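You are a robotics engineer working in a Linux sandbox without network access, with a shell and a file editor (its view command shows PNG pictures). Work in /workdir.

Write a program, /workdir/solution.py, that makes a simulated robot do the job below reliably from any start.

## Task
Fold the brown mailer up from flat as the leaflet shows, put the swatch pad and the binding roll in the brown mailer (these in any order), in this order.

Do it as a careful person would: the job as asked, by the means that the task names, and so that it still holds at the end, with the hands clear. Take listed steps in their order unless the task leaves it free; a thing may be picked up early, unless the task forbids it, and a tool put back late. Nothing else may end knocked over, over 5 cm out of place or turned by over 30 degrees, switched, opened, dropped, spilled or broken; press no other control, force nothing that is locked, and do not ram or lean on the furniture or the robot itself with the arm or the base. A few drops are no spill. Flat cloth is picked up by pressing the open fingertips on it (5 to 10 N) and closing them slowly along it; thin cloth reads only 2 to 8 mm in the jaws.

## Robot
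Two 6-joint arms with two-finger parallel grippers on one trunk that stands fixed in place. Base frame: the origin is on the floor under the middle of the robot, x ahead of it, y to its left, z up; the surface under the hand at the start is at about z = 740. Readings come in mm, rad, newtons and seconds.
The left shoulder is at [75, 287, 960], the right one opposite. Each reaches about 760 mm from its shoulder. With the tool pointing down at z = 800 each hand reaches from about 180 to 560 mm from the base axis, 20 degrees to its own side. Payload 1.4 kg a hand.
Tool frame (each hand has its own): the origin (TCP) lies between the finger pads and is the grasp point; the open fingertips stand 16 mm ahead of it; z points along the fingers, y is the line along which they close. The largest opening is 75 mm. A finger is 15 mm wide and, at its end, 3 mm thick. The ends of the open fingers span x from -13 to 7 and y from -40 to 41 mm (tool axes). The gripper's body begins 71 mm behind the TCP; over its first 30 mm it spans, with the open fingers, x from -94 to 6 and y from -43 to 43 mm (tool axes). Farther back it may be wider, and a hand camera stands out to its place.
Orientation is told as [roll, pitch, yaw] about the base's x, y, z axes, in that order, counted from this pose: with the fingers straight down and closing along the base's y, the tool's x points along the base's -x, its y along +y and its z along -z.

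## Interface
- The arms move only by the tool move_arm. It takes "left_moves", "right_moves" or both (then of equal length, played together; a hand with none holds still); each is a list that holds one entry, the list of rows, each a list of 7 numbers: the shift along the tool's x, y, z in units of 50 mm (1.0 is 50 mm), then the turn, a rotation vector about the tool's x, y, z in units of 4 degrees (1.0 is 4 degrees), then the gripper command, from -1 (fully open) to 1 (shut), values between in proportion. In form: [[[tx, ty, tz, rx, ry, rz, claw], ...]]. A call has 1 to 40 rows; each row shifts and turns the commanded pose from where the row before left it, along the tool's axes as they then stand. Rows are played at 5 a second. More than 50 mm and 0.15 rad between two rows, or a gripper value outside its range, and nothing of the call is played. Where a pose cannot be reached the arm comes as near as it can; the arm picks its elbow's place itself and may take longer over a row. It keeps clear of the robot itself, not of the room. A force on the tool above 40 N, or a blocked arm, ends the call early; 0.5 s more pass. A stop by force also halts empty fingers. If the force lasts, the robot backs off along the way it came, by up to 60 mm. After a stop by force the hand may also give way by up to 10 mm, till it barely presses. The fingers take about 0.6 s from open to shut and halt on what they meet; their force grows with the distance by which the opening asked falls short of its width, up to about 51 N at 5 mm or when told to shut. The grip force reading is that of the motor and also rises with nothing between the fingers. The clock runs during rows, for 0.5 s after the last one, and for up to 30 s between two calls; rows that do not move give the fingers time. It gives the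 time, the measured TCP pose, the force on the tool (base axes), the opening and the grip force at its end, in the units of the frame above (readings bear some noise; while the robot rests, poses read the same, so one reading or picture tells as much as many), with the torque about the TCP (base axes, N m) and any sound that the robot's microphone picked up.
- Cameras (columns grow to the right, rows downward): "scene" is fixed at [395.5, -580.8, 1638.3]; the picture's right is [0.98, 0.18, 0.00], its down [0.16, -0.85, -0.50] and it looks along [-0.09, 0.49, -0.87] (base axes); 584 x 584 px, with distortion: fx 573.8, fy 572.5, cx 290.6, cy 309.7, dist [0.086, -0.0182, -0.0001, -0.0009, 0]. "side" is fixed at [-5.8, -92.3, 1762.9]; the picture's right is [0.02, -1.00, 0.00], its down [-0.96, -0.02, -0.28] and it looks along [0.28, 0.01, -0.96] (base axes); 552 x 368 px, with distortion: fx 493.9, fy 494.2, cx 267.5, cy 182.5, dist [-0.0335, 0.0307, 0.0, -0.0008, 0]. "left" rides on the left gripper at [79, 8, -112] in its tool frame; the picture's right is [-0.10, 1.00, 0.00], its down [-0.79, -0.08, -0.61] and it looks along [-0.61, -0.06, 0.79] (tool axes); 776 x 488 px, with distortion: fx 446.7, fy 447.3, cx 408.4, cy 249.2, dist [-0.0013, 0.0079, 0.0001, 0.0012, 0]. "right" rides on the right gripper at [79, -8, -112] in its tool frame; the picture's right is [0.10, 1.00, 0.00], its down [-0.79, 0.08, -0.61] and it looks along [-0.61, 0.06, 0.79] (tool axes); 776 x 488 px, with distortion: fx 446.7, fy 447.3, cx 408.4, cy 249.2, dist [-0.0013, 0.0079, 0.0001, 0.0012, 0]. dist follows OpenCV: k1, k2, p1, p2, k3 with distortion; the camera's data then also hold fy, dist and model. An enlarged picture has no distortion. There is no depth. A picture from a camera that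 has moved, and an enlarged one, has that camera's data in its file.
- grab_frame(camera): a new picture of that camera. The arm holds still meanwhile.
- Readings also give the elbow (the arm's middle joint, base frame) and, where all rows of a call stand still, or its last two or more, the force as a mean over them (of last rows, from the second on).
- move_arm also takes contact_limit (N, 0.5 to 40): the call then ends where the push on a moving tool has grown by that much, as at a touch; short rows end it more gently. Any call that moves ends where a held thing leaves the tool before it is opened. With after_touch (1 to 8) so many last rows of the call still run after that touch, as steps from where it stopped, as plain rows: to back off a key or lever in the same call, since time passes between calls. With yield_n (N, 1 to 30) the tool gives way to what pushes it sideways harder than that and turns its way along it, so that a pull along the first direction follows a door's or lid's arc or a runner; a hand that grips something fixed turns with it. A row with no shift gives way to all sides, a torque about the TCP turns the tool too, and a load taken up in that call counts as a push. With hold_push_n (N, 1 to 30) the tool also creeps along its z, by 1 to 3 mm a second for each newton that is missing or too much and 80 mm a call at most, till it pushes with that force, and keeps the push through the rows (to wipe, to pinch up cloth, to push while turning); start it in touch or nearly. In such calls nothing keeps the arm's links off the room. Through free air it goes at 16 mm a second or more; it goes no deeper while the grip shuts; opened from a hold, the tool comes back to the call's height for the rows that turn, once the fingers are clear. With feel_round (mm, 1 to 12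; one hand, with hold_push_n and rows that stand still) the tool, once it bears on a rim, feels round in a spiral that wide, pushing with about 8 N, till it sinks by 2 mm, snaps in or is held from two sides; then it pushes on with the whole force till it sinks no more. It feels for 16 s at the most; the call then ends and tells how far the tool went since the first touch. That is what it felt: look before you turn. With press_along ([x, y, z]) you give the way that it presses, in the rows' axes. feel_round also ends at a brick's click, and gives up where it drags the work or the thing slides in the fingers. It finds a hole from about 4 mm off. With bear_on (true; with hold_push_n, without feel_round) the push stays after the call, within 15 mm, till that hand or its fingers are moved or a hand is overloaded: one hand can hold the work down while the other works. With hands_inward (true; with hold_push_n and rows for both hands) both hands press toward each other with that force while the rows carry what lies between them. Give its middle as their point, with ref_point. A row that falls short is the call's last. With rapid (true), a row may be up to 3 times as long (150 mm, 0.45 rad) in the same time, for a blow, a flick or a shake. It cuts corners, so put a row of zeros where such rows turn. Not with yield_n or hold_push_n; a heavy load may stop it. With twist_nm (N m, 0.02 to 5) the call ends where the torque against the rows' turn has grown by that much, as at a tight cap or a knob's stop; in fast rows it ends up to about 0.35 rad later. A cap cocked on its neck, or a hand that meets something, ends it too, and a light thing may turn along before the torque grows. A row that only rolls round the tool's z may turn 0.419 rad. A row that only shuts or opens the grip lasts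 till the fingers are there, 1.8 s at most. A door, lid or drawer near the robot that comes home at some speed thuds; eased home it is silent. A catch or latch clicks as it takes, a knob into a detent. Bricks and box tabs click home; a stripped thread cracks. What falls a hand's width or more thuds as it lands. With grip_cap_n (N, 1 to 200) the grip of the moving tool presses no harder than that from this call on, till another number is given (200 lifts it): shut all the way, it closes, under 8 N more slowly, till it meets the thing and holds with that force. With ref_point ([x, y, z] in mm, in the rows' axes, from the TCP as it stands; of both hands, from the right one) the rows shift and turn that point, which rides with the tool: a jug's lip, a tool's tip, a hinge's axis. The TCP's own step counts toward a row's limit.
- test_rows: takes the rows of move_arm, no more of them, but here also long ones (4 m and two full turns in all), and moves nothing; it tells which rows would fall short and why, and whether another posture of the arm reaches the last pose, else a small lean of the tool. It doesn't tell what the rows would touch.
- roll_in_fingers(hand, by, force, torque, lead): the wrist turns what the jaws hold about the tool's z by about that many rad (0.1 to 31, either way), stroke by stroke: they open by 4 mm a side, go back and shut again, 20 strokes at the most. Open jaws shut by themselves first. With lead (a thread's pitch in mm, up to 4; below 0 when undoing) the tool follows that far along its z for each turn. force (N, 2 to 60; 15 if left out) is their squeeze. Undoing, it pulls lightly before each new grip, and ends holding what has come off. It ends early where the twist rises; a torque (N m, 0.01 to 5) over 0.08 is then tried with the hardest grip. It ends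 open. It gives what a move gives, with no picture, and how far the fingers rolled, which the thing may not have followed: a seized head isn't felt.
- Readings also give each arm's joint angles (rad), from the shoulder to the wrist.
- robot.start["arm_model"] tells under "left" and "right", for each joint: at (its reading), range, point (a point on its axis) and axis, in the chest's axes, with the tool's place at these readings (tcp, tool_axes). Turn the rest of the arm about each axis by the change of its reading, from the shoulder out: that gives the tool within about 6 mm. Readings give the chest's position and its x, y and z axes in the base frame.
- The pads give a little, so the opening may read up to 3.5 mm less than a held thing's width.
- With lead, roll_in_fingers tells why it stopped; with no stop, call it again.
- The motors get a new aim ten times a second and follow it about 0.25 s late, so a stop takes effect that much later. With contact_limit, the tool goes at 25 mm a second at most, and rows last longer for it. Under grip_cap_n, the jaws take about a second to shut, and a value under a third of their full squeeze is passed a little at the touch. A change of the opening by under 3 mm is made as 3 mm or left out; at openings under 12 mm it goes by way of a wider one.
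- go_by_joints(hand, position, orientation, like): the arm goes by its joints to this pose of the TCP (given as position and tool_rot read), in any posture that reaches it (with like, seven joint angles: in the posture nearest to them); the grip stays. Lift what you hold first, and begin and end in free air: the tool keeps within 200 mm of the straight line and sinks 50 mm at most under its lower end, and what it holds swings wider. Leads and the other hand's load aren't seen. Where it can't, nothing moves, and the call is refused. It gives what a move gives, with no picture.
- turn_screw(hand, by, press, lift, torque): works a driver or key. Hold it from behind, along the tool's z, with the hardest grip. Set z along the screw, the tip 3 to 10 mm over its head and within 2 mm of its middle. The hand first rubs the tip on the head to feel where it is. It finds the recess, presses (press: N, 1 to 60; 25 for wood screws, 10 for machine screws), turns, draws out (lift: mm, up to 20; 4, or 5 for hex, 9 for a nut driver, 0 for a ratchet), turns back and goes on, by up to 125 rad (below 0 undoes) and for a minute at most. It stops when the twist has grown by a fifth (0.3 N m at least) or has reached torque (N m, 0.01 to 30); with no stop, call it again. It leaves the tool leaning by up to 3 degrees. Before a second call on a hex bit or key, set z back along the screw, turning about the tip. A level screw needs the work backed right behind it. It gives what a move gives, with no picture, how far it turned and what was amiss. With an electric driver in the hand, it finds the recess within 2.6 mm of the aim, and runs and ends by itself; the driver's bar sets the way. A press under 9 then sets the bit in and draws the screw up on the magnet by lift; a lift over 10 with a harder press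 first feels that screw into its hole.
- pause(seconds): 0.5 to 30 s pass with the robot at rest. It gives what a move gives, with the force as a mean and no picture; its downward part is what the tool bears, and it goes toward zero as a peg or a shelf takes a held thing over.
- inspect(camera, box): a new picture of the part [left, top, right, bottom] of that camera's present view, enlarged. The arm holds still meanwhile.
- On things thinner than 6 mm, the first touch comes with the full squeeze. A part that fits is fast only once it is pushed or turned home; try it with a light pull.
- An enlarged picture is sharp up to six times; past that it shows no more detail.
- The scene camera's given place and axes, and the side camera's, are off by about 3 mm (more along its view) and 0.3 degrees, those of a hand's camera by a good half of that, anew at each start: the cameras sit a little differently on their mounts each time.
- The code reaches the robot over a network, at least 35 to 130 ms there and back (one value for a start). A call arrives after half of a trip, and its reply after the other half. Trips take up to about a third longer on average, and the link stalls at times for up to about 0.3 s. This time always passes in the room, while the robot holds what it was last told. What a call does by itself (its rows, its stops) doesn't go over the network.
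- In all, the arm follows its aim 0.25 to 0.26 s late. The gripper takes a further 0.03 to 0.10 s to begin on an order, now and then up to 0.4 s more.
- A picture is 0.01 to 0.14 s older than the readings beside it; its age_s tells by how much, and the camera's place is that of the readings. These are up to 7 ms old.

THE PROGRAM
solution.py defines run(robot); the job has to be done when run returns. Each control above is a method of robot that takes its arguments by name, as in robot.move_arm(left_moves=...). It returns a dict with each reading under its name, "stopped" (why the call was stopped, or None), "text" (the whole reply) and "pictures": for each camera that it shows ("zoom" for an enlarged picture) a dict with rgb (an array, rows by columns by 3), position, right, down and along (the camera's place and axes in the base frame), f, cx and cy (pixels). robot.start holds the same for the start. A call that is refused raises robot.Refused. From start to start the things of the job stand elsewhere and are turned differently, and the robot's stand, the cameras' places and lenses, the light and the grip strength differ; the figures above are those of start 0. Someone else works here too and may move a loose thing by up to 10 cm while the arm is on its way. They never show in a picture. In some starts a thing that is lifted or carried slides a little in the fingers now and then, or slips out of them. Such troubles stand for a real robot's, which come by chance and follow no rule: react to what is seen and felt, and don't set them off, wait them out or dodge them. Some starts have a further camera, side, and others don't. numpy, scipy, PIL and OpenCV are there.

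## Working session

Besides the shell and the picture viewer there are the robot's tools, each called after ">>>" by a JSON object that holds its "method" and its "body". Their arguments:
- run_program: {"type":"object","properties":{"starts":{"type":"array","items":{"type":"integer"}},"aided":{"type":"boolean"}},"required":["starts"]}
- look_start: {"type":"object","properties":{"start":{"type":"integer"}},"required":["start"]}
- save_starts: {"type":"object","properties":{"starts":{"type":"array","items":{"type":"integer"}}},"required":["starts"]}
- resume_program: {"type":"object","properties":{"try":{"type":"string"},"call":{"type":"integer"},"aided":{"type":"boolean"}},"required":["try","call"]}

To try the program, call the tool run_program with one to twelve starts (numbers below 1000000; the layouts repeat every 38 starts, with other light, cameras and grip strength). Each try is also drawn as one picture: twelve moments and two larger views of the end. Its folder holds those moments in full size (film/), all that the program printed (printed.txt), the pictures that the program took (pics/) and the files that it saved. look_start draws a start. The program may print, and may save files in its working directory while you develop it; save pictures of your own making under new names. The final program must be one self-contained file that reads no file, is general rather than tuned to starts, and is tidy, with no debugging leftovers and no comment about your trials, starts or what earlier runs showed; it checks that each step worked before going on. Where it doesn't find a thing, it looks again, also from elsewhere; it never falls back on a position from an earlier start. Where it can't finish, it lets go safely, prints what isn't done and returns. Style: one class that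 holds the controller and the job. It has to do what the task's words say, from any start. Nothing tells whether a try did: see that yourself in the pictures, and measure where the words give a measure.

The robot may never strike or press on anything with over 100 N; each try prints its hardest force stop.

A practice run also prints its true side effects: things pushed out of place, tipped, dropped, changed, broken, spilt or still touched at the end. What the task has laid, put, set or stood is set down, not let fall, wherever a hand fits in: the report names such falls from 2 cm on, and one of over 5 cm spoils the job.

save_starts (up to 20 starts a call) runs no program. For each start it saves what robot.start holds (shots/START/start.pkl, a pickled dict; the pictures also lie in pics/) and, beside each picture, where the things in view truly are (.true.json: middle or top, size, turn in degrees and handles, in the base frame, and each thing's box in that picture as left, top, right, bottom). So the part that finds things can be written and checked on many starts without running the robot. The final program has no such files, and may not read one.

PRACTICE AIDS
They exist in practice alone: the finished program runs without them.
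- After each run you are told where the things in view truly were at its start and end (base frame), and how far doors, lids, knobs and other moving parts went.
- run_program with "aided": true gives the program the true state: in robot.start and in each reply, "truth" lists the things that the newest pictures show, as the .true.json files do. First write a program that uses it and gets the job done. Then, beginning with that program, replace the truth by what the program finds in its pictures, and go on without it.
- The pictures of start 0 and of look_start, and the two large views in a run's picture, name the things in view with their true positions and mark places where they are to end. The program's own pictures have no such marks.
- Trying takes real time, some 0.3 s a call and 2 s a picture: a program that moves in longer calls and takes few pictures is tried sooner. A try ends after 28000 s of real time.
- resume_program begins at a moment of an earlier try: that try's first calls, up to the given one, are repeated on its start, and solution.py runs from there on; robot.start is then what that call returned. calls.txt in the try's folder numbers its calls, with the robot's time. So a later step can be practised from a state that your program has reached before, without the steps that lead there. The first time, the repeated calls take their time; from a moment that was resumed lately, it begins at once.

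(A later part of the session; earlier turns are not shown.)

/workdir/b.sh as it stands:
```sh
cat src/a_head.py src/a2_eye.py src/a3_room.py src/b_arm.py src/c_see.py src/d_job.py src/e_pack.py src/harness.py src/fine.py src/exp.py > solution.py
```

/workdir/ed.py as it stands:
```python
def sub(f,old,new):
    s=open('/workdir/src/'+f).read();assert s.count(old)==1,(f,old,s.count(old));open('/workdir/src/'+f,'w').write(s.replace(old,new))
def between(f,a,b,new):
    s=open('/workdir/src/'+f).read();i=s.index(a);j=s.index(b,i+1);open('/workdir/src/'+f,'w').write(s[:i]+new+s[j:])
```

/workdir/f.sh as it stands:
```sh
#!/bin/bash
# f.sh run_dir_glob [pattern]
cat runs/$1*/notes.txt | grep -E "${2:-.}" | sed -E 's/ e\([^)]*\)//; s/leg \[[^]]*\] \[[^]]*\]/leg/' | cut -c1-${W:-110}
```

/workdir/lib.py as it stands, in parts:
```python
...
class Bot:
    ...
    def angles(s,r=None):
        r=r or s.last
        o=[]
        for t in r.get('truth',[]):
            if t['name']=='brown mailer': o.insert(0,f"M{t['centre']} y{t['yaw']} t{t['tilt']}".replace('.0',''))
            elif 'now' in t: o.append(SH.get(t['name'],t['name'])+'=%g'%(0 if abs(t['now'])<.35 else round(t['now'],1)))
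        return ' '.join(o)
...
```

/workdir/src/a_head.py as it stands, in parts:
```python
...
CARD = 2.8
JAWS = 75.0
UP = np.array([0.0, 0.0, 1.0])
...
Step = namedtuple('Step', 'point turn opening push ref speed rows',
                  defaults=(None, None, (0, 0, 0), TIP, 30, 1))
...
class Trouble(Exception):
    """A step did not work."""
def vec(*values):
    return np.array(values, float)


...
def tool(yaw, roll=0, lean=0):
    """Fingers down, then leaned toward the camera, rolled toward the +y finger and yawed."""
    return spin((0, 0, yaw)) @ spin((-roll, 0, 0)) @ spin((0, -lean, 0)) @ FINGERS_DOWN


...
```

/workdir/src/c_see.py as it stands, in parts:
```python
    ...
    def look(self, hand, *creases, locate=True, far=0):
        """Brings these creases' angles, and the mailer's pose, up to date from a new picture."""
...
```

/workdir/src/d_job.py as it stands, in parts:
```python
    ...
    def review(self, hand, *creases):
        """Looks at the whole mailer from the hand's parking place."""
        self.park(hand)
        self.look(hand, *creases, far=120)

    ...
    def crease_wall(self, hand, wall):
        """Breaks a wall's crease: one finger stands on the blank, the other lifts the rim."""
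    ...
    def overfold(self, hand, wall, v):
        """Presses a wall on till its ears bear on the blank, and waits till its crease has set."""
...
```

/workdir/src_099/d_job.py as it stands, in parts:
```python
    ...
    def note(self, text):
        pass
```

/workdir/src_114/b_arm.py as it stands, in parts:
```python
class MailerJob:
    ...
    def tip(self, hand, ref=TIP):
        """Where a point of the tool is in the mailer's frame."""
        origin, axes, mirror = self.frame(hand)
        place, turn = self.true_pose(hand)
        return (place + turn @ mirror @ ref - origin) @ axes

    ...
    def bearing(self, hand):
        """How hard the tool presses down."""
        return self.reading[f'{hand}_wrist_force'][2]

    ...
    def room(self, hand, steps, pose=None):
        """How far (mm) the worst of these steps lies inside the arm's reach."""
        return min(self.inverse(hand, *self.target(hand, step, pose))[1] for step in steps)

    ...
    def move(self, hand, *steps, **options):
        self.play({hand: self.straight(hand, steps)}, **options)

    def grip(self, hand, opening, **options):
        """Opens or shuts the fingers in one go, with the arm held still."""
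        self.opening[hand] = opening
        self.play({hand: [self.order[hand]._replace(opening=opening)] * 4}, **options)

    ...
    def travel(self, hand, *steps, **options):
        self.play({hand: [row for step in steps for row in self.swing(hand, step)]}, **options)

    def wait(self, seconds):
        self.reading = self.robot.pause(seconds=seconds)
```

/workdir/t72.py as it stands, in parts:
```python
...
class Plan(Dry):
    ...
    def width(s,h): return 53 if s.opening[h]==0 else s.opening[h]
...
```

```bash
cd /workdir; W=130 ./f.sh 117_start20 | grep -v "saw" | head -110
```

```text
resumed /workdir/runs/115_start20/states.pkl 2
== stage 2 at 137.7
[141] look0 n42 a0.91 : l(-88,61,87) F(1,0,0) g75/0  M[-1 -3  0] 
[146] down 2 [-50.5  67.7   7. ]: l(-88,68,8) F(-2,1,25) g75/0  M[-1 -3  0] 
[149] probe2.5 [-52.   67.1   7.2]: l(-81,67,8) F(0,0,22) g59/0  M[-2 -4  0] 
[151] probe1.3 [-51.7  67.5   6.9]: l(-82,68,7) F(-2,1,22) g60/0  M[-2 -4  0] 
[153] probe0.1 [-54.   68.    6.7]: l(-84,68,6) F(0,-2,24) g60/2  M[-2 -4  0] 
[156] probe-1.1 [-52.5  68.2   6.9]: l(-87,68,6) F(-3,-2,26) g69/15  M[-2 -4  0] 
[158] probe-2.3 [-52.4  68.3   6.8]: l(-87,68,5) F(-5,-2,27) g69/15  M[-2 -4  0] 
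[159] roll-2 [-55.3  67.4   5.8]: l(-90,68,5) F(-9,-1,24) g69/21  M[-2 -4  0] 
[160] roll3 [-56.2  67.3   6. ]: l(-91,67,8) F(-9,-1,27) g69/20 front=7 M[-2 -4  0] 
[162] roll8 [-57.1  67.    6.1]: l(-91,67,11) F(-10,-1,30) g69/18 front=13 M[-1 -4  0] 
[163] roll13 [-56.6  65.6   6.6]: l(-81,66,12) F(-6,-1,22) g49/0 front=1 M[ 3 -4  0] 
[175] look1 n211 a0.85 front:-1/1: l(-78,224,150) F(3,1,0) g75/0   
[175] RETRY front: l(-78,224,150) F(3,1,0) g75/0   
[179] look2 n46 a0.91 : l(-86,62,87) F(0,0,0) g75/0  M[ 0 -3  0] 
[183] down 2 [-49.6  67.9   7. ]: l(-87,68,8) F(-1,-1,25) g75/0  M[ 0 -3  0] 
[186] probe2.5 [-51.   67.3   7.1]: l(-80,67,7) F(0,0,20) g59/0  M[-1 -3  0] 
[189] probe1.3 [-52.3  66.9   7.1]: l(-81,67,7) F(-1,1,21) g58/0  M[-2 -4  0] 
[192] probe0.1 [-51.7  67.7   7. ]: l(-87,68,7) F(-3,-2,26) g70/9  M[-2 -4  0] 
[194] probe-1.1 [-52.   67.7   7.2]: l(-87,68,6) F(-3,-2,26) g70/10  M[-2 -4  0] 
[195] roll-1 [-54.8  66.7   5.9]: l(-90,67,5) F(-7,-3,27) g70/20  M[-2 -4  0] 
[196] roll4 [-56.1  66.6   5.8]: l(-91,67,8) F(-10,-1,25) g70/19 front=7 M[-2 -4  0] 
[198] roll9 [-57.3  66.3   6.3]: l(-91,66,12) F(-11,-2,28) g69/18 front=13 M[-2 -4  0] 
[199] roll14 [-58.4  66.2   7. ]: l(-91,66,16) F(-10,-1,28) g68/18 front=20 M[-2 -4  0] 
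[201] roll18 [-61.8  65.3   7.9]: l(-86,66,16) F(-8,-1,22) g52/0 front=6 M[ 1 -4  0] 
[212] look3 n209 a0.86 front:3/6: l(-77,224,150) F(1,0,-1) g75/0   
[212] RETRY front: l(-77,224,150) F(1,0,-1) g75/0   
[216] look4 n47 a0.92 : l(-82,63,89) F(0,1,0) g75/0  M[ 0 -3  0] 
[221] down 5 [-49.1  66.8   7.1]: l(-86,67,10) F(-2,0,24) g75/0  M[ 0 -3  0] 
[226] down 5 [-50.9  66.4   7.1]: l(-88,66,10) F(-1,-1,24) g75/0  M[ 0 -3  0] 
[228] probe5.1 [-51.7  66.4   7.3]: l(-86,67,10) F(-2,0,27) g68/14  M[ 0 -3  0] 
[231] probe3.9 [-51.6  66.3   7.2]: l(-86,66,9) F(-2,-1,27) g68/14  M[ 0 -3  0] 
[233] probe2.7 [-51.7  66.1   7.5]: l(-86,66,8) F(-2,0,25) g68/14  M[-1 -3  0] 
[234] roll3 [-55.1  65.8   6.6]: l(-89,66,8) F(-9,-1,26) g68/21  M[-1 -3  0] 
[236] roll7 [-56.3  65.5   6.7]: l(-90,66,11) F(-9,-1,28) g68/19 front=12 M[ 0 -3  0] 
[237] roll11 [-57.7  65.1   6.7]: l(-91,65,14) F(-10,-1,30) g67/18 front=17 M[ 0 -3  0] 
[239] roll16 [-66.6  64.3   7.9]: l(-94,64,16) F(-12,-1,28) g56/15 front=19 M[ 2 -4  0] 
[240] roll20 [-48.   63.6   7.2]: l(-74,65,15) F(-9,-1,27) g54/20 front=18 M[23 -5 -2] 
[242] roll24 [-48.6  63.    8. ]: l(-74,64,18) F(-7,-2,30) g54/20 front=22 M[23 -5 -2] 
[243] roll29 [-48.4  62.8   8.6]: l(-73,64,21) F(-7,-1,28) g54/18 front=26 M[23 -5 -2] 
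[244] roll33 [-48.5  62.3   9.5]: l(-72,63,23) F(-6,-2,28) g54/18 front=31 M[23 -5 -2] 
[256] look5 n246 a0.97 front:10/10: l(-100,223,150) F(3,1,1) g75/0 front=10  
[256] RETRY front: l(-100,223,150) F(3,1,1) g75/0   
[260] look6 n59 a0.96 : l(-72,60,91) F(-2,1,0) g75/0  M[ 1 -4  0] 
[264] down 10 [-48.2  65.7   7.2]: l(-85,66,13) F(-1,1,24) g74/0  M[ 1 -4  0] 
[270] down 10 [-50.3  67.1   7.3]: l(-87,67,13) F(0,-1,25) g74/0  M[ 1 -4  0] 
[272] probe10.3 [-50.4  67.1   7.4]: l(-80,67,12) F(-1,-1,20) g59/0  M[ 1 -4  0] 
[274] probe9.1 [-51.2  67.4   7.3]: l(-81,68,11) F(0,-1,22) g61/0  M[ 0 -4  0] 
[277] probe7.9 [-51.6  67.4   7.3]: l(-86,68,12) F(-2,-1,26) g70/9  M[-1 -4  0] 
[279] probe6.7 [-51.7  67.4   7.1]: l(-86,68,11) F(-1,-1,24) g70/9  M[-1 -4  0] 
[281] probe5.5 [-52.1  67.8   7. ]: l(-87,68,10) F(-2,-1,26) g70/15  M[-1 -4  0] 
[282] roll6 [-58.6  67.3   6.6]: l(-92,67,10) F(-8,-3,24) g66/18  M[-1 -4  0] 
[284] roll9 [-59.5  67.6   6.7]: l(-92,68,13) F(-7,-2,29) g66/20 front=15 M[-1 -4  0] 
[286] roll13 [-60.5  66.7   7.1]: l(-92,67,15) F(-10,-1,26) g66/17 front=20 M[-1 -4  0] 
[288] roll17 [-67.4  65.8   8.2]: l(-93,66,17) F(-10,-1,26) g55/21  M[ 4 -5  0] 
[289] roll21 [-67.7  66.    8.9]: l(-93,66,20) F(-10,-2,28) g55/19 front=24 M[ 4 -5  0] 
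[290] roll25 [-68.1  65.4   9.8]: l(-92,66,22) F(-10,-1,28) g54/18 front=28 M[ 4 -5  0] 
[291] roll29 [-67.9  65.1  11.2]: l(-91,65,25) F(-7,-2,28) g54/18 front=32 M[ 4 -5 -1] 
[293] roll33 [-67.8  64.6  11.7]: l(-90,65,27) F(-10,-2,28) g54/17 front=36 M[ 4 -5 -1] 
[296] TROUBLE a move ended early (left hand out of reach, approached as far as the arm can): l(-114,66,47) F(1,1,-1) g62/0 front=1
[299] look7 n239 a0.97 front:13/14: l(-76,223,150) F(2,1,0) g74/0   
[313] hold: r(-25,51,-1) F(1,-1,11) g0/39   
[314] hold: r(-26,50,-3) F(2,-1,14) g0/39   
[317] look8 n76 a0.93 : l(79,113,88) F(-3,1,0) g74/0   
[322] down 2 [ 48.4 115.5   8.4]: l(86,116,10) F(-2,0,28) g74/0   
[324] probe2.5 [ 48.5 116.1   8.4]: l(80,116,9) F(0,0,23) g63/0   
[327] probe1.3 [ 48.7 116.3   8.4]: l(80,116,9) F(-1,0,23) g63/0   
[334] probe0.1 [ 48.5 116.5   8.5]: l(83,116,8) F(1,-1,22) g69/14   
[341] probe-1.1 [ 49.  116.1   8.5]: l(83,116,8) F(1,0,22) g68/14   
[342] roll-1 [ 52.1 118.    9. ]: l(85,118,9) F(6,-1,28) g66/22   
[344] roll4 [ 51.6 116.6   8. ]: l(84,116,10) F(5,0,29) g65/20 back=7  
[345] roll9 [ 51.1 117.7   7.5]: l(83,117,13) F(7,0,27) g65/18 back=13  
[346] roll14 [ 59.  116.8   8.6]: l(87,117,16) F(8,0,24) g57/13 back=19 Lbe=2  
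[348] roll20 [ 63.7 117.2   9.6]: l(89,117,19) F(8,1,28) g54/11 back=23  
[356] look9 n89 a0.82 back:4/6: l(65,114,90) F(-2,1,-1) g75/0 back=6  
[356] RETRY back: l(65,114,90) F(-2,1,-1) g75/0   
[359] look10 n70 a0.88 : l(77,112,88) F(-4,1,0) g75/0   
[363] down 5 [ 49.  116.9   8.8]: l(86,117,12) F(1,-1,25) g75/0   
[366] probe5.3 [ 49.4 116.8   8.9]: l(80,117,12) F(0,0,25) g62/0   
[373] probe4.1 [ 49.4 117.    8.8]: l(83,117,11) F(1,-1,25) g68/12   
[380] probe2.9 [ 50.1 117.    8.9]: l(84,117,11) F(1,-1,25) g68/12   
[387] probe1.7 [ 50.4 117.1   8.9]: l(84,117,10) F(2,-1,26) g68/13   
[388] roll2 [ 53.9 118.1   8.4]: l(86,118,10) F(6,0,27) g64/17   
[390] roll6 [ 56.4 117.2   7.8]: l(86,117,12) F(6,1,27) g60/15 back=11 lid=-2  
[391] roll11 [ 62.5 116.4   7.7]: l(89,116,14) F(6,1,27) g54/13 back=16  
[392] roll16 [ 63.3 116.8   8.4]: l(89,117,17) F(8,1,25) g54/12 back=21 Lbe=-0  
[394] roll21 [ 65.1 117.2  10.2]: l(90,117,21) F(8,1,28) g53/12 back=26  
[402] look11 n88 a0.85 back:5/7: l(65,114,91) F(0,0,-1) g75/0 back=7  
[402] RETRY back: l(65,114,91) F(0,0,-1) g75/0   
[405] look12 n69 a0.88 : l(76,111,89) F(-3,1,0) g75/0   
[409] down 6 [ 49.  115.7   8.7]: l(86,116,13) F(0,0,28) g74/0   
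[412] probe6.4 [ 49.3 115.9   8.1]: l(80,116,11) F(-1,0,22) g62/0   
[419] probe5.2 [ 50.4 115.7   8.4]: l(84,116,12) F(2,-1,21) g68/9   
[426] probe4.0 [ 51.3 115.6   8.4]: l(85,116,11) F(2,-2,22) g67/10   
[433] probe2.8 [ 52.  115.8   8.3]: l(85,116,10) F(-1,-1,23) g66/10   
[434] roll3 [ 58.5 117.4   8.7]: l(88,117,11) F(5,0,27) g59/15   
[436] roll7 [ 62.3 116.    7.5]: l(89,116,12) F(6,1,27) g55/14 back=11  
[437] roll12 [ 62.3 116.4   7.5]: l(89,116,14) F(6,1,27) g55/13 back=16  
[438] roll17 [ 63.5 116.7   8.5]: l(89,117,17) F(8,1,28) g54/12 back=21  
[439] roll21 [ 65.5 116.1   9.9]: l(90,116,21) F(8,2,26) g53/11 back=26  
[448] look13 n91 a0.84 back:5/7: l(65,114,90) F(0,0,0) g75/0 back=7  
[448] RETRY back: l(65,114,90) F(0,0,0) g75/0   
[451] look14 n69 a0.88 : l(77,112,88) F(-4,2,1) g75/0   
[455] down 7 [ 49.6 115.5   8.5]: l(87,115,13) F(0,-1,24) g74/0   
[457] probe6.5 [ 49.9 116.1   8.6]: l(81,116,12) F(-1,-1,25) g62/0   
[465] probe5.3 [ 50.8 116.2   8.5]: l(84,116,12) F(1,-1,24) g68/11   
[472] probe4.1 [ 51.4 115.9   8.8]: l(85,116,11) F(0,-1,24) g67/11   
[479] probe2.9 [ 52.2 116.    8.8]: l(85,116,11) F(0,-1,24) g66/12   
[480] roll3 [ 56.5 117.    7.7]: l(87,117,10) F(6,0,27) g62/16   
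```

```bash
cd /workdir; cat ed.py; cat > e.py <<'EOF'
from ed import *
between('d_job.py','    def crease_wall(self, hand, wall):','    def overfold(self, hand, wall, v):','''    def crease_wall(self, hand, wall):
        """Breaks a wall's crease: one finger stands by the crease, the other lifts the rim."""
        s, v, lean, height = (1, 113, -7, 55.5) if wall == 'back' else (-1, 65, 0, 58)
        rest = np.radians(max(self.angles.get(wall, 0), 0))
        span, rim = 7 + height * np.cos(rest), height * np.sin(rest)
        level, gap = np.degrees(np.arctan2(rim, span)) + 2.5, np.hypot(span, rim) + 5.5
        spot, offset = vec(s * 57, v, CARD + 2), np.zeros(3)

        def step(roll, squeeze=0, push=(0, 0), above=0, slid=0):
            turn = tool(-90, -s * roll, lean)
            return Step(spot + offset + (s * slid, 0, 0) - above * turn[:, 2] * (1, 0, 1), turn,
                        gap - squeeze, (-s * push[0], 0, -push[1]),
                        (0, -s * (gap - max(min(squeeze, 7), 0) - slid) / 2, 16), rows=3)

        def standing():
            return self.tip(hand, (0, -s * self.width(hand) / 2, 16))

        def regulated(down, wanted):
            return down + np.clip(wanted - self.bearing(hand), -5, 5)

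        def feel_for_rim(down):
            """Dips the far finger bit by bit till it catches; gives the roll and the opening."""
            catches = 0
            for roll in np.arange(level, level - 12, -1.3):
                stood, pinch = standing(), step(roll, 17, (0, down))
                self.move(hand, step(roll, 0, (0, down)), pinch, pinch._replace(rows=2),
                          grip_cap_n=12)
                self.note(f'probe{roll:.1f} {standing()}')
                caught = self.width(hand) * (self.width(hand) > pinch.opening + 2.5
                                             and self.reading[f'{hand}_finger_force'] > 7)
                catches += caught > 0
                if catches == 2 + min(rim // 2.5, 3) or s * (standing() - stood)[0] > 4.5:
                    break
            return roll, caught

        self.travel(hand, step(level, above=80))
        self.look(hand)
        for attempt in range(8):
            self.move(hand, step(level, above=12), step(level)._replace(speed=4),
                      step(level, 0, (0, 10)))
            down = 10 + np.clip(0.8 * (23 - self.bearing(hand)), -5, 14)
            self.move(hand, step(level, 0, (0, down)))
            self.note(f'down {level:.0f} {standing()}')
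            stood, down = standing(), regulated(down, 23)
            if abs(spot - stood)[0] < 2.5 and abs(spot - stood)[1] < 6:
                first, caught = feel_for_rim(down)
                if caught > height:
                    break
                spot[0] = stood[0] - s * (4 if caught else 4 * (-1) ** attempt)
            self.move(hand, Step(self.tip(hand), None, self.width(hand) + 3, rows=3),
                      Step(self.tip(hand) + 12 * UP, speed=6))
            offset += 0.8 * (spot - stood) * (1, 1, 0)
        else:
            raise Trouble(f'the finger does not catch the rim of the {wall} wall')
        for roll in np.arange(first, 40, 4.5):
            lift = step(roll, gap - 42, (6 + s / 2, regulated(down, 26)),
                        slid=gap - 7 - self.width(hand))
            if self.width(hand) < 47 or self.room(hand, [lift]) < 8:
                break
            self.move(hand, lift, grip_cap_n=np.interp(roll - first, (4, 14), (13, 18)))
            self.note(f'roll{roll:.0f} {standing()}')
            down = -lift.push[2]
        self.wait(4)
        self.move(hand, step(roll - 4.5, 0, (0, 6)), step(15, 0, (0, 3)), step(15, above=80))
        self.grip(hand, JAWS, grip_cap_n=200)
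        self.angles[wall] = 14
        self.look(hand, wall, far=60) if wall == 'back' else self.review(hand, wall)

''')
EOF
python3 e.py; sh b.sh; python3 smoke.py 115_0 2
```

```text
def sub(f,old,new):
    s=open('/workdir/src/'+f).read();assert s.count(old)==1,(f,old,s.count(old));open('/workdir/src/'+f,'w').write(s.replace(old,new))
def between(f,a,b,new):
    s=open('/workdir/src/'+f).read();i=s.index(a);j=s.index(b,i+1);open('/workdir/src/'+f,'w').write(s[:i]+new+s[j:])
EXC Trouble the crease of the front panel does not stay folded ['break_creases:1676', 'bend:1026']
[368] end: l(-70,220,150) e(0,0,0) F(0,0,0) g70/10   
[368] end: r(-72,221,151) e(-2,1,1) F(0,0,0) g9/10   

resume 115_start0 [['60', '104.0'], ['61', '104.1']]
```

```bash
cd /workdir; cat > e.py <<'EOF'
from ed import *
sub('d_job.py',"max(min(squeeze, 7), 0)","min(squeeze, 7)")
sub('d_job.py',"""        for roll in np.arange(first, 40, 4.5):
""","""        offset[0] -= s * (gap - 7 - caught)
        for roll in np.arange(first, 40, 4.5):
""")
EOF
python3 e.py; sh b.sh; cat > h.sh <<'EOF'
#!/bin/bash
# compact crease log
W=${W:-120} ./f.sh $1 | grep -v saw | sed -E 's/\[ *(-?[0-9]+)\.[0-9]* +(-?[0-9]+)\.[0-9]* +(-?[0-9]+)\.[0-9]* *\]: [lr]\([^)]*\)/@\1,\3/; s/ +/ /g' | awk '{ if ($2 ~ /^(probe|roll|down)/) {$1=""; printf "%s|", $0} else print "\n" $0 }' | grep -v '^$'
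EOF
chmod +x h.sh
```

```text
(no output)
```

>>> {"method": "resume_program", "body": {"try": "115_start0", "call": 61, "aided": true}}

```text
start 0: the program ran to its end; ended at 253 s after 86 calls; force stops 1, the hardest at 40 N; side effects: mailer is still touched; picture: runs/118_start0/film.png
truly, at the start (base frame, mm): brown mailer middle [264.0, 113.0, 741.0], turned -97.0 degrees; swatch pad middle [365.0, -191.0, 752.0], turned 107.0 degrees; brown mailer inside top [268.0, 113.0, 743.0], turned -97.0 degrees; binding roll middle [259.0, -192.0, 756.0], turned -101.0 degrees; brown mailer front wall middle [171.0, 124.0, 741.0], turned to 0.0 degrees (shut 90.0, open 0.0); brown mailer right outer wall middle [248.0, -18.0, 741.0], turned to 0.0 degrees (shut 90.0, open 0.0); brown mailer back wall middle [356.0, 102.0, 741.0], turned to -0.0 degrees (shut 90.0, open 0.0); tray middle [289.0, -385.0, 767.0], turned -90.0 degrees; brown mailer right front ear middle [157.0, -4.0, 741.0], turned to -0.0 degrees (shut 90.0, open 0.0); brown mailer right wall top middle [244.0, -51.0, 741.0], turned to 0.0 degrees (shut 90.0, open 0.0); brown mailer right back ear middle [340.0, -25.0, 741.0], turned to 0.0 degrees (shut 90.0, open 0.0); brown mailer right inner wall middle [240.0, -82.0, 741.0], turned to 0.0 degrees (shut 90.0, open 0.0); brown mailer left outer wall middle [279.0, 245.0, 741.0], turned to 0.0 degrees (shut 90.0, open 0.0); brown mailer left front ear middle [188.0, 252.0, 741.0], turned to -0.0 degrees (shut 90.0, open 0.0); brown mailer left back ear middle [370.0, 230.0, 741.0], turned to 0.0 degrees (shut 90.0, open 0.0); brown mailer lid middle [447.0, 91.0, 741.0], turned to -0.0 degrees (shut 90.0, open 0.0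)
truly, at the end (base frame, mm): brown mailer middle [384.0, 131.0, 741.0], turned -84.0 degrees; swatch pad middle [365.0, -191.0, 752.0], turned 107.0 degrees; brown mailer inside top [388.0, 131.0, 743.0], turned -84.0 degrees; binding roll middle [259.0, -192.0, 756.0], turned -101.0 degrees; brown mailer front wall middle [294.0, 121.0, 750.0], turned to 17.9 degrees (shut 90.0, open 0.0); brown mailer right outer wall middle [399.0, -1.0, 742.0], turned to 0.6 degrees (shut 90.0, open 0.0); brown mailer right front ear middle [308.0, -6.0, 751.0], turned to 1.3 degrees (shut 90.0, open 0.0); brown mailer left back ear middle [461.0, 268.0, 748.0], turned to 0.6 degrees (shut 90.0, open 0.0); brown mailer right wall top middle [402.0, -33.0, 742.0], turned to 0.1 degrees (shut 90.0, open 0.0); brown mailer left outer wall middle [370.0, 263.0, 742.0], turned to 0.0 degrees (shut 90.0, open 0.0); brown mailer left wall top middle [367.0, 295.0, 742.0], turned to 0.1 degrees (shut 90.0, open 0.0); brown mailer left lid wing middle [555.0, 263.0, 766.0], turned to 0.4 degrees (shut 90.0, open 0.0); brown mailer back wall middle [476.0, 141.0, 748.0], turned to 12.2 degrees (shut 90.0, open 0.0); brown mailer right back ear middle [489.0, 13.0, 748.0], turned to 1.1 degrees (shut 90.0, open 0.0); brown mailer right inner wall middle [405.0, -65.0, 743.0], turned to -0.0 degrees (shut 90.0, open 0.0); brown mailer left inner wall middle [363.0, 326.0, 742.0], turned to -0.1 degrees (shut 90.0, open 0.0)
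truly, parts that move: brown mailer front wall turns from 90 (shut) to 0 (open) degrees: 0 at the start, 0 to 39.3 on the way, 17.9 at the end; brown mailer right outer wall turns from 90 (shut) to 0 (open) degrees: 0 at the start, 0 to 0.7 on the way, 0.6 at the end; brown mailer back wall turns from 90 (shut) to 0 (open) degrees: -0 at the start, -1.5 to 40 on the way, 12.2 at the end; brown mailer right front ear turns from 90 (shut) to 0 (open) degrees: -0 at the start, -0 to 1.3 on the way, 1.3 at the end; brown mailer right wall top turns from 90 (shut) to 0 (open) degrees: 0 at the start, 0 to 0.4 on the way, 0.1 at the end; brown mailer right back ear turns from 90 (shut) to 0 (open) degrees: 0 at the start, 0 to 1.1 on the way, 1.1 at the end; brown mailer right inner wall turns from 90 (shut) to 0 (open) degrees: 0 at the start, 0 to 0 on the way, -0 at the end; brown mailer left outer wall turns from 90 (shut) to 0 (open) degrees: 0 at the start, 0 to 0.6 on the way, 0 at the end
```

>>> {"method": "resume_program", "body": {"try": "115_start20", "call": 83, "aided": true}}

```text
start 20: the program ran to its end; ended at 291 s after 84 calls; force stops 0; side effects: mailer is still touched; picture: runs/119_start20/film.png
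truly, at the start (base frame, mm): brown mailer middle [426.0, 260.0, 741.0], turned -70.0 degrees; swatch pad middle [574.0, -34.0, 752.0], turned 54.0 degrees; brown mailer inside top [430.0, 261.0, 743.0], turned -70.0 degrees; binding roll middle [428.0, -23.0, 756.0], turned -144.0 degrees; brown mailer front wall middle [339.0, 228.0, 741.0], turned to 0.0 degrees (shut 90.0, open 0.0); brown mailer left front ear middle [296.0, 349.0, 741.0], turned to -0.0 degrees (shut 90.0, open 0.0); brown mailer left outer wall middle [381.0, 384.0, 741.0], turned to 0.0 degrees (shut 90.0, open 0.0); brown mailer right front ear middle [383.0, 108.0, 741.0], turned to -0.0 degrees (shut 90.0, open 0.0); cloth middle [480.0, -579.0, 741.0], its own corners [[345.0, -392.0, 741.0], [346.0, -752.0, 742.0], [606.0, -761.0, 741.0], [606.0, -401.0, 741.0]], 100% lying open; brown mailer left wall top middle [370.0, 415.0, 741.0], turned to 0.0 degrees (shut 90.0, open 0.0); brown mailer right outer wall middle [471.0, 135.0, 741.0], turned to 0.0 degrees (shut 90.0, open 0.0); brown mailer left inner wall middle [359.0, 445.0, 741.0], turned to 0.0 degrees (shut 90.0, open 0.0); tray middle [489.0, -235.0, 767.0], turned -90.0 degrees; brown mailer back wall middle [514.0, 291.0, 741.0], turned to -0.0 degrees (shut 90.0, open 0.0); brown mailer right wall top middle [482.0, 105.0, 741.0], turned to 0.0 degrees (shut 90.0, open 0.0); brown mailer left back ear middle [469.0, 412.0, 741.0], turned to 0.0 degrees (shut 90.0, open 0.0)
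truly, at the end (base frame, mm): brown mailer middle [412.0, 214.0, 741.0], turned -77.0 degrees; swatch pad middle [574.0, -34.0, 752.0], turned 54.0 degrees; brown mailer inside top [416.0, 215.0, 743.0], turned -77.0 degrees; binding roll middle [371.0, -68.0, 756.0], turned -100.0 degrees; brown mailer front wall middle [323.0, 193.0, 750.0], turned to 16.6 degrees (shut 90.0, open 0.0); brown mailer right outer wall middle [443.0, 85.0, 742.0], turned to 0.2 degrees (shut 90.0, open 0.0); brown mailer right front ear middle [354.0, 68.0, 750.0], turned to 0.3 degrees (shut 90.0, open 0.0); brown mailer left back ear middle [470.0, 360.0, 749.0], turned to 1.2 degrees (shut 90.0, open 0.0); brown mailer right wall top middle [450.0, 54.0, 742.0], turned to 0.1 degrees (shut 90.0, open 0.0); brown mailer left outer wall middle [381.0, 343.0, 742.0], turned to 0.0 degrees (shut 90.0, open 0.0); brown mailer left lid wing middle [562.0, 367.0, 773.0], turned to 0.1 degrees (shut 90.0, open 0.0); brown mailer left wall top middle [373.0, 374.0, 742.0], turned to 0.3 degrees (shut 90.0, open 0.0); brown mailer back wall middle [501.0, 236.0, 749.0], turned to 15.4 degrees (shut 90.0, open 0.0); brown mailer right back ear middle [530.0, 110.0, 749.0], turned to 0.1 degrees (shut 90.0, open 0.0); brown mailer right inner wall middle [458.0, 23.0, 742.0], turned to -0.0 degrees (shut 90.0, open 0.0); brown mailer left inner wall middle [366.0, 405.0, 742.0], turned to -0.0 degrees (shut 90.0, open 0.0)
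truly, parts that move: brown mailer front wall turns from 90 (shut) to 0 (open) degrees: 0 at the start, -0.9 to 39.5 on the way, 16.6 at the end; brown mailer left front ear turns from 90 (shut) to 0 (open) degrees: -0 at the start, -0 to 1.1 on the way, 1 at the end; brown mailer left outer wall turns from 90 (shut) to 0 (open) degrees: 0 at the start, 0 to 0.6 on the way, 0 at the end; brown mailer right front ear turns from 90 (shut) to 0 (open) degrees: -0 at the start, -0 to 0.5 on the way, 0.3 at the end; brown mailer left wall top turns from 90 (shut) to 0 (open) degrees: 0 at the start, 0 to 0.4 on the way, 0.3 at the end; brown mailer right outer wall turns from 90 (shut) to 0 (open) degrees: 0 at the start, -0.4 to 0.3 on the way, 0.2 at the end; brown mailer left inner wall turns from 90 (shut) to 0 (open) degrees: 0 at the start, 0 to 0 on the way, -0 at the end; brown mailer back wall turns from 90 (shut) to 0 (open) degrees: -0 at the start, -0.2 to 38.1 on the way, 15.4 at the end
```

```bash
cd /workdir; ./h.sh 118_start0; ./h.sh 119_start20
```

```text
resumed /workdir/runs/116_start0/states.pkl 2
== stage 2 at 105.2
[109] look0 n64 a0.92 : l(-90,63,86) F(-1,1,0) g71/0 
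 down 2 @-54,8 F(-1,-1,23) g70/0| down 2 @-56,9 F(-2,0,20) g70/0| probe2.5 @-57,9 F(-1,0,25) g55/0| probe1.2 @-57,9 F(0,-1,23) g56/0| probe-0.1 @-57,9 F(-2,-2,26) g60/14| probe-1.4 @-56,9 F(-2,-2,26) g60/7| probe-2.7 @-60,8 F(1,-1,27) g60/8| roll-3 @-64,7 F(-8,-1,21) g59/14| roll2 @-64,8 F(-9,-2,27) g59/14 front=5| roll6 @-65,8 F(-9,-3,26) g59/12 front=9| roll11 @-66,8 F(-7,-2,22) g59/15 front=14| roll15 @-67,9 F(-7,-1,31) g58/15 front=19| roll20 @-72,10 F(-8,-1,22) g55/10 front=23| roll24 @-74,11 F(-5,-1,26) g54/15 front=27| roll29 @-75,12 F(-5,-1,26) g54/15 front=31| roll33 @-75,13 F(-5,-1,27) g54/16 front=35| roll38 @-75,14 F(-4,-1,25) g54/16 front=39|
[156] look1 n224 a0.97 front:17/18: l(-74,222,151) F(-1,-1,0) g75/0 front=18 
[169] hold: r(-21,52,7) F(-1,-2,12) g0/38 
[172] look2 n92 a0.94 : l(87,112,88) F(-2,0,0) g68/0 
 down 2 @56,9 F(0,1,20) g68/0| probe2.5 @57,10 F(1,-1,24) g52/0| probe1.2 @57,9 F(-2,-1,25) g53/2| probe-0.1 @58,9 F(-3,-1,23) g56/7| probe-1.4 @63,9 F(-4,0,24) g51/1| down 2 @49,9 F(1,1,23) g68/0| down 2 @52,9 F(0,0,25) g68/0| probe2.5 @53,9 F(-1,0,24) g53/0| probe1.2 @53,9 F(-4,1,21) g51/6| probe-0.1 @54,9 F(-2,0,22) g60/7| probe-1.4 @68,8 F(1,0,21) g51/13|
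[207] TROUBLE a move ended early (stopped in row 1 (left hand): the force on the tool passed its limit at 40 N (the read
[213] look3 n187 a0.96 back:-0/-0: l(-66,222,144) F(1,0,-1) g55/0 
[213] RETRY back: l(-66,222,144) F(1,0,-1) g55/0 
[217] look4 n85 a0.93 : l(87,111,82) F(-2,1,0) g68/0 
 down 2 @58,7 F(1,-1,23) g68/0| probe2.5 @60,7 F(1,0,23) g52/0| probe1.2 @58,7 F(-1,-3,21) g53/6| probe-0.1 @57,7 F(2,-1,23) g63/13| probe-1.4 @56,7 F(3,-2,23) g63/14| roll-1 @60,7 F(5,-1,27) g63/13| roll3 @60,7 F(8,-2,27) g62/12 back=5| roll8 @60,7 F(7,-1,27) g62/15 back=10| roll12 @60,7 F(6,-2,28) g62/15 back=15 Lbe=3| roll17 @60,8 F(4,-1,27) g61/15 back=20| roll21 @63,9 F(2,1,26) g58/11 back=25 Lbe=4| roll26 @71,11 F(2,-1,24) g51/9 back=27| roll30 @70,8 F(0,-2,29) g51/16 back=30| roll35 @69,8 F(-2,-3,28) g51/15 back=35| roll39 @69,8 F(-5,-3,27) g51/14 back=40|
[253] look5 n50 a0.88 back:11/12: l(73,112,87) F(1,0,0) g75/0 back=12 Lbe=1 
== stage 3 at 252.8
resumed /workdir/runs/117_start20/states.pkl 2
== stage 2 at 137.6
[141] look0 n44 a0.89 : l(-91,61,87) F(1,0,-1) g71/0 M[-1 -3 0] 
 down 2 @-55,7 F(0,1,21) g71/0 M[-1 -3 0]| probe2.5 @-56,7 F(-1,-1,21) g55/0 M[-2 -4 0]| probe1.2 @-57,7 F(-2,-1,22) g54/0 M[-2 -4 0]| probe-0.1 @-60,6 F(0,-1,26) g57/8 M[-3 -4 0]| probe-1.4 @-60,6 F(1,-2,27) g60/8 M[-4 -4 1]| roll-1 @-64,5 F(-5,-2,22) g56/8 M[-4 -4 1]| roll3 @-64,6 F(-6,-1,25) g40/0 M[-4 -4 1]|
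[170] look1 n203 a0.83 front:-2/0: l(-70,225,150) F(2,1,0) g75/0 
[170] RETRY front: l(-70,225,150) F(2,1,0) g75/0 
[174] look2 n44 a0.90 : l(-89,62,88) F(1,1,1) g71/0 M[-1 -3 0] 
 down 2 @-55,7 F(-1,0,25) g71/0 M[-1 -3 0]| probe2.5 @-56,7 F(-1,0,18) g55/0 M[-2 -4 0]| probe1.2 @-57,6 F(-1,-2,21) g55/0 M[-2 -4 0]| probe-0.1 @-58,7 F(0,-1,22) g59/7 M[-3 -4 0]| probe-1.4 @-55,6 F(-4,-2,25) g66/14 M[-2 -3 0]| probe-2.7 @-55,6 F(-3,-2,21) g66/12 M[-2 -3 0]| roll-3 @-57,6 F(-8,0,28) g66/12 M[-2 -3 0]| roll2 @-58,6 F(-8,-1,23) g66/11 front=6 M[-2 -3 0]| roll6 @-59,6 F(-7,-3,26) g66/10 front=11 M[-2 -3 0]| roll11 @-59,6 F(-8,-1,27) g66/14 front=16 M[-2 -3 0]| roll15 @-60,6 F(-5,-3,25) g65/15 front=21 M[-2 -3 0]| roll20 @-60,7 F(-6,-2,28) g65/15 front=26 M[-2 -4 0]| roll24 @-64,8 F(-5,-2,26) g61/11 front=31 M[-2 -4 0]| roll29 @-71,9 F(-4,-2,23) g54/16 M[ 0 -4 0]| roll33 @-72,9 F(-4,-3,34) g54/14 front=35 M[ 0 -4 0]| roll38 @-71,10 F(-2,-2,27) g54/14 front=40 M[ 0 -3 0]|
[215] look3 n209 a0.85 front:15/16: l(-74,225,150) F(-1,0,-2) g75/0 front=16 
[229] hold: r(-23,52,-1) F(1,-2,11) g0/39 
[230] hold: r(-24,51,-3) F(2,-2,14) g0/39 
[233] look4 n68 a0.88 : l(84,113,87) F(-4,2,0) g68/0 
 down 2 @57,8 F(2,-1,21) g68/0| probe2.5 @58,8 F(0,-1,24) g53/0| probe1.2 @58,8 F(-2,-2,24) g53/1| probe-0.1 @60,8 F(0,-2,23) g53/4| probe-1.4 @64,8 F(0,-2,24) g54/15| probe-2.7 @71,8 F(-3,-1,24) g53/5| down 2 @51,8 F(0,-1,24) g68/0| probe2.5 @52,8 F(1,-1,21) g50/0| probe1.2 @52,8 F(1,0,22) g53/0| probe-0.1 @55,8 F(0,0,21) g52/4| probe-1.4 @52,8 F(2,-1,21) g65/14| probe-2.7 @53,8 F(2,-1,21) g64/7| roll-3 @55,9 F(6,-1,28) g63/10| roll2 @55,8 F(7,-1,28) g63/10 back=5| roll6 @54,8 F(6,-1,27) g63/15 back=10| roll11 @54,8 F(5,-1,26) g62/16 back=15| roll15 @58,9 F(5,-1,23) g58/11 back=20| roll20 @65,9 F(6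,2,21) g52/9 back=22| roll24 @65,8 F(5,0,29) g51/16 back=25| roll29 @65,7 F(3,-1,27) g52/17 back=29| roll33 @64,8 F(2,0,26) g51/16 back=33| roll38 @64,9 F(3,1,26) g51/15 back=38|
[290] look5 n60 a0.80 back:15/15: l(68,112,90) F(-1,0,-1) g75/0 back=15 
== stage 3 at 290.4
```

```bash
cd /workdir; for r in 115_start11 115_start31; do cat runs/$r/notes.txt | sed -n '/== stage 5/,/== stage 6/p' | cut -c1-150; done; cat runs/104_start7/notes.txt | sed -n '/== stage 5/,/== stage 6/p' | cut -c1-150
```

```text
== stage 5 at 554.9
[564] hold: l(20,40,4) e(1,1,-2) F(-8,2,34) g50/0 back=88 M[3 0 0] 
[565] hold: l(21,39,6) e(2,1,-1) F(-6,3,27) g50/0  M[3 0 0] 
[566] hold: l(21,39,7) e(2,0,0) F(-9,2,23) g50/0  M[3 0 0] 
[567] hold: l(20,39,7) e(1,1,0) F(-7,2,16) g50/0  M[3 0 0] 
[568] look42 n92 a0.93 front:22/22: r(-72,220,150) e(1,0,0) F(0,-1,0) g0/35   
[580] land 3.6: r(-136,67,1) e(0,0,5) F(-3,4,10) g0/34   
[586] under: r(-109,68,7) e(6,1,4) F(-4,2,0) g0/35  M[ 7 -1  1] 
[588] leg [-106.   67.   21.] [4. 0. 4.]: r(-97,70,24) e(9,3,2) F(-3,1,-3) g0/35 front=38 M[ 9 -2  2] 
[589] leg [-86.  67.  40.] [ 3. -0.  2.]: r(-87,72,38) e(-1,5,-3) F(-5,3,-2) g0/34 back=87 front=44 M[16 -4  4] UP3 H(1,0,8) 
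[591] leg [-69.  67.  45.] [ 4. -1. -0.]: r(-74,73,43) e(-5,6,-3) F(-5,4,0) g0/35 back=85 front=46 M[27 -3  5] UP4 
[592] leg [-54.  67.  45.] [ 5. -3. -3.]: r(-59,71,39) e(-5,4,-6) F(-6,3,-1) g0/35 back=83 M[38  0  7] UP3 
[594] leg [-40.  67.  38.] [ 4. -3. -4.]: r(-50,63,36) e(-11,-4,-3) F(-8,2,4) g0/34 front=50 M[47  5  4] 
[595] over136: r(-53,63,29) e(-14,-4,-3) F(-10,0,5) g0/34 front=41 M[50  5  4] 
[596] over142: r(-52,63,23) e(-12,-4,-3) F(-10,-1,5) g0/34 back=81 front=34 M[57  5  2] 
[598] over146: r(-55,62,18) e(-17,-5,-7) F(-10,-4,5) g0/34 front=27 M[58  5  1] 
[599] over149: r(-56,63,14) e(-18,-4,-9) F(-14,-2,6) g0/34 front=23 M[58  5  1] 
[600] over149: r(-56,63,14) e(-18,-4,-9) F(-12,-3,5) g0/34  M[58  5  1] 
[622] look43 n13 a0.15 front:84/25: r(-71,219,150) e(-1,-1,0) F(1,0,-1) g0/34 front=25 M[61  3  1] 
== stage 6 at 622.3
== stage 5 at 576.3
[586] hold: l(15,39,5) e(0,-3,1) F(1,2,19) g50/0 back=87 lid=1  
[587] look39 n95 a0.85 front:21/21: r(-76,216,149) e(-2,-1,-1) F(1,0,0) g0/45   
[596] land 6.7: r(-137,68,4) e(-1,1,1) F(-3,3,9) g0/44   
[602] under: r(-120,68,6) e(-5,1,0) F(-7,3,2) g0/44 front=19  
[604] TROUBLE a move ended early (stopped in row 3 (right hand): the force on the tool passed its limit at 40 N (the readings are from after the stop)
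[610] look40 n91 a0.79 front:19/20: r(-72,219,152) e(0,-1,2) F(-1,1,0) g0/45 front=20  
[610] RETRY front: r(-72,219,152) e(0,-1,2) F(-1,1,0) g0/45   
[612] look41 n91 a0.77 front:19/20: r(-70,218,152) e(0,-1,2) F(-3,0,0) g0/44   
[622] land 6.4: r(-136,68,4) e(0,1,3) F(-7,6,14) g0/45   
[628] under: r(-120,68,6) e(-5,1,0) F(-8,3,2) g0/44   
[630] leg [-106.   67.   21.] [4. 0. 4.]: r(-111,69,21) e(-5,2,-1) F(-8,1,-2) g0/44 front=35 M[0 3 1] 
[631] leg [-86.  67.  40.] [ 7. -2. -1.]: r(-84,71,41) e(2,4,0) F(-4,1,0) g0/44 front=64 M[3 2 3] 
[632] leg [-69.  67.  45.] [ 7. -3. -4.]: r(-68,70,44) e(1,3,-1) F(-7,2,0) g0/45 front=80 M[4 2 3] 
[634] leg [-54.  67.  45.] [ 6. -3. -5.]: r(-62,68,40) e(-8,1,-4) F(-7,1,0) g0/45 front=87 M[4 2 3] 
[636] leg [-40.  67.  38.] [ 7. -3. -6.]: r(-42,67,36) e(-3,0,-2) F(-7,2,3) g0/45 front=119 M[4 2 3] 
[637] over136: r(-41,67,34) e(-4,0,0) F(-8,0,4) g0/45 front=123 M[4 2 3] 
[638] over142: r(-42,67,31) e(-8,0,0) F(-9,1,11) g0/44  M[4 2 3] 
[639] over146: r(-45,66,25) e(-10,-1,-2) F(-12,3,14) g0/45  M[4 2 3] 
[640] over149: r(-47,66,23) e(-10,-1,0) F(-10,1,14) g0/44  M[4 2 3] 
[642] over149: r(-47,66,23) e(-10,-1,0) F(-9,2,14) g0/45  M[4 2 3] 
[664] look42 n140 a0.84 front:88/73: r(-86,215,153) e(2,-1,3) F(-2,1,0) g0/44 front=73  
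== stage 6 at 663.5
== stage 5 at 304.9
[310] hold: l(21,40,9) e(0,1,0) F(-2,1,24) g50/0  M[ 4 -1  0] 
[310] look43 n95 a0.94 front:17/18: r(-73,219,151) e(2,0,1) F(0,0,1) g0/36   
[317] land 7.3: r(-138,68,5) e(-2,1,5) F(-8,7,19) g0/36   
[323] under: r(-120,68,8) e(-5,1,1) F(-8,2,2) g0/36   
[324] leg [-106.   67.   21.] [4. 0. 4.]: r(-114,70,18) e(-8,3,-3) F(-7,2,0) g0/36 front=28  
[326] leg [-86.  67.  40.] [ 7. -1.  0.]: r(-88,73,39) e(-2,6,-1) F(-9,4,4) g0/36 front=57 M[6 0 2] 
[328] leg [-69.  67.  45.] [ 8. -3. -3.]: r(-66,70,45) e(3,3,0) F(-6,2,1) g0/36 front=80 M[6 0 2] 
[329] leg [-54.  67.  45.] [ 7. -3. -5.]: r(-55,67,43) e(-1,0,-1) F(-7,2,0) g0/36 front=95 M[6 0 2] 
[330] leg [-40.  67.  38.] [ 6. -3. -6.]: r(-39,66,38) e(1,-1,0) F(-5,2,2) g0/36 front=122 M[6 0 2] 
[332] over136: r(-36,66,38) e(-1,-1,1) F(-5,-1,4) g0/36 front=125 M[6 0 2] 
[333] over142: r(-30,65,34) e(0,-2,0) F(-3,-2,5) g0/36 front=135 back=88 M[6 0 2] 
[334] over146: r(-28,65,32) e(-1,-2,0) F(-8,2,11) g0/36 Lfe=-5 front=137 Rfe=-5 M[6 0 2] 
[335] over149: r(-27,65,32) e(-2,-2,2) F(-7,0,16) g0/36 Lfe=-7 Rfe=-7 M[6 0 2] 
[336] over149: r(-27,65,32) e(-3,-2,1) F(-8,2,16) g0/36  M[6 0 2] 
[358] look44 n144 a0.91 front:85/82: r(-86,215,151) e(0,-1,1) F(4,-1,0) g0/36 Lfe=-1 front=82 Rfe=-1  
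== stage 6 at 358.1
```

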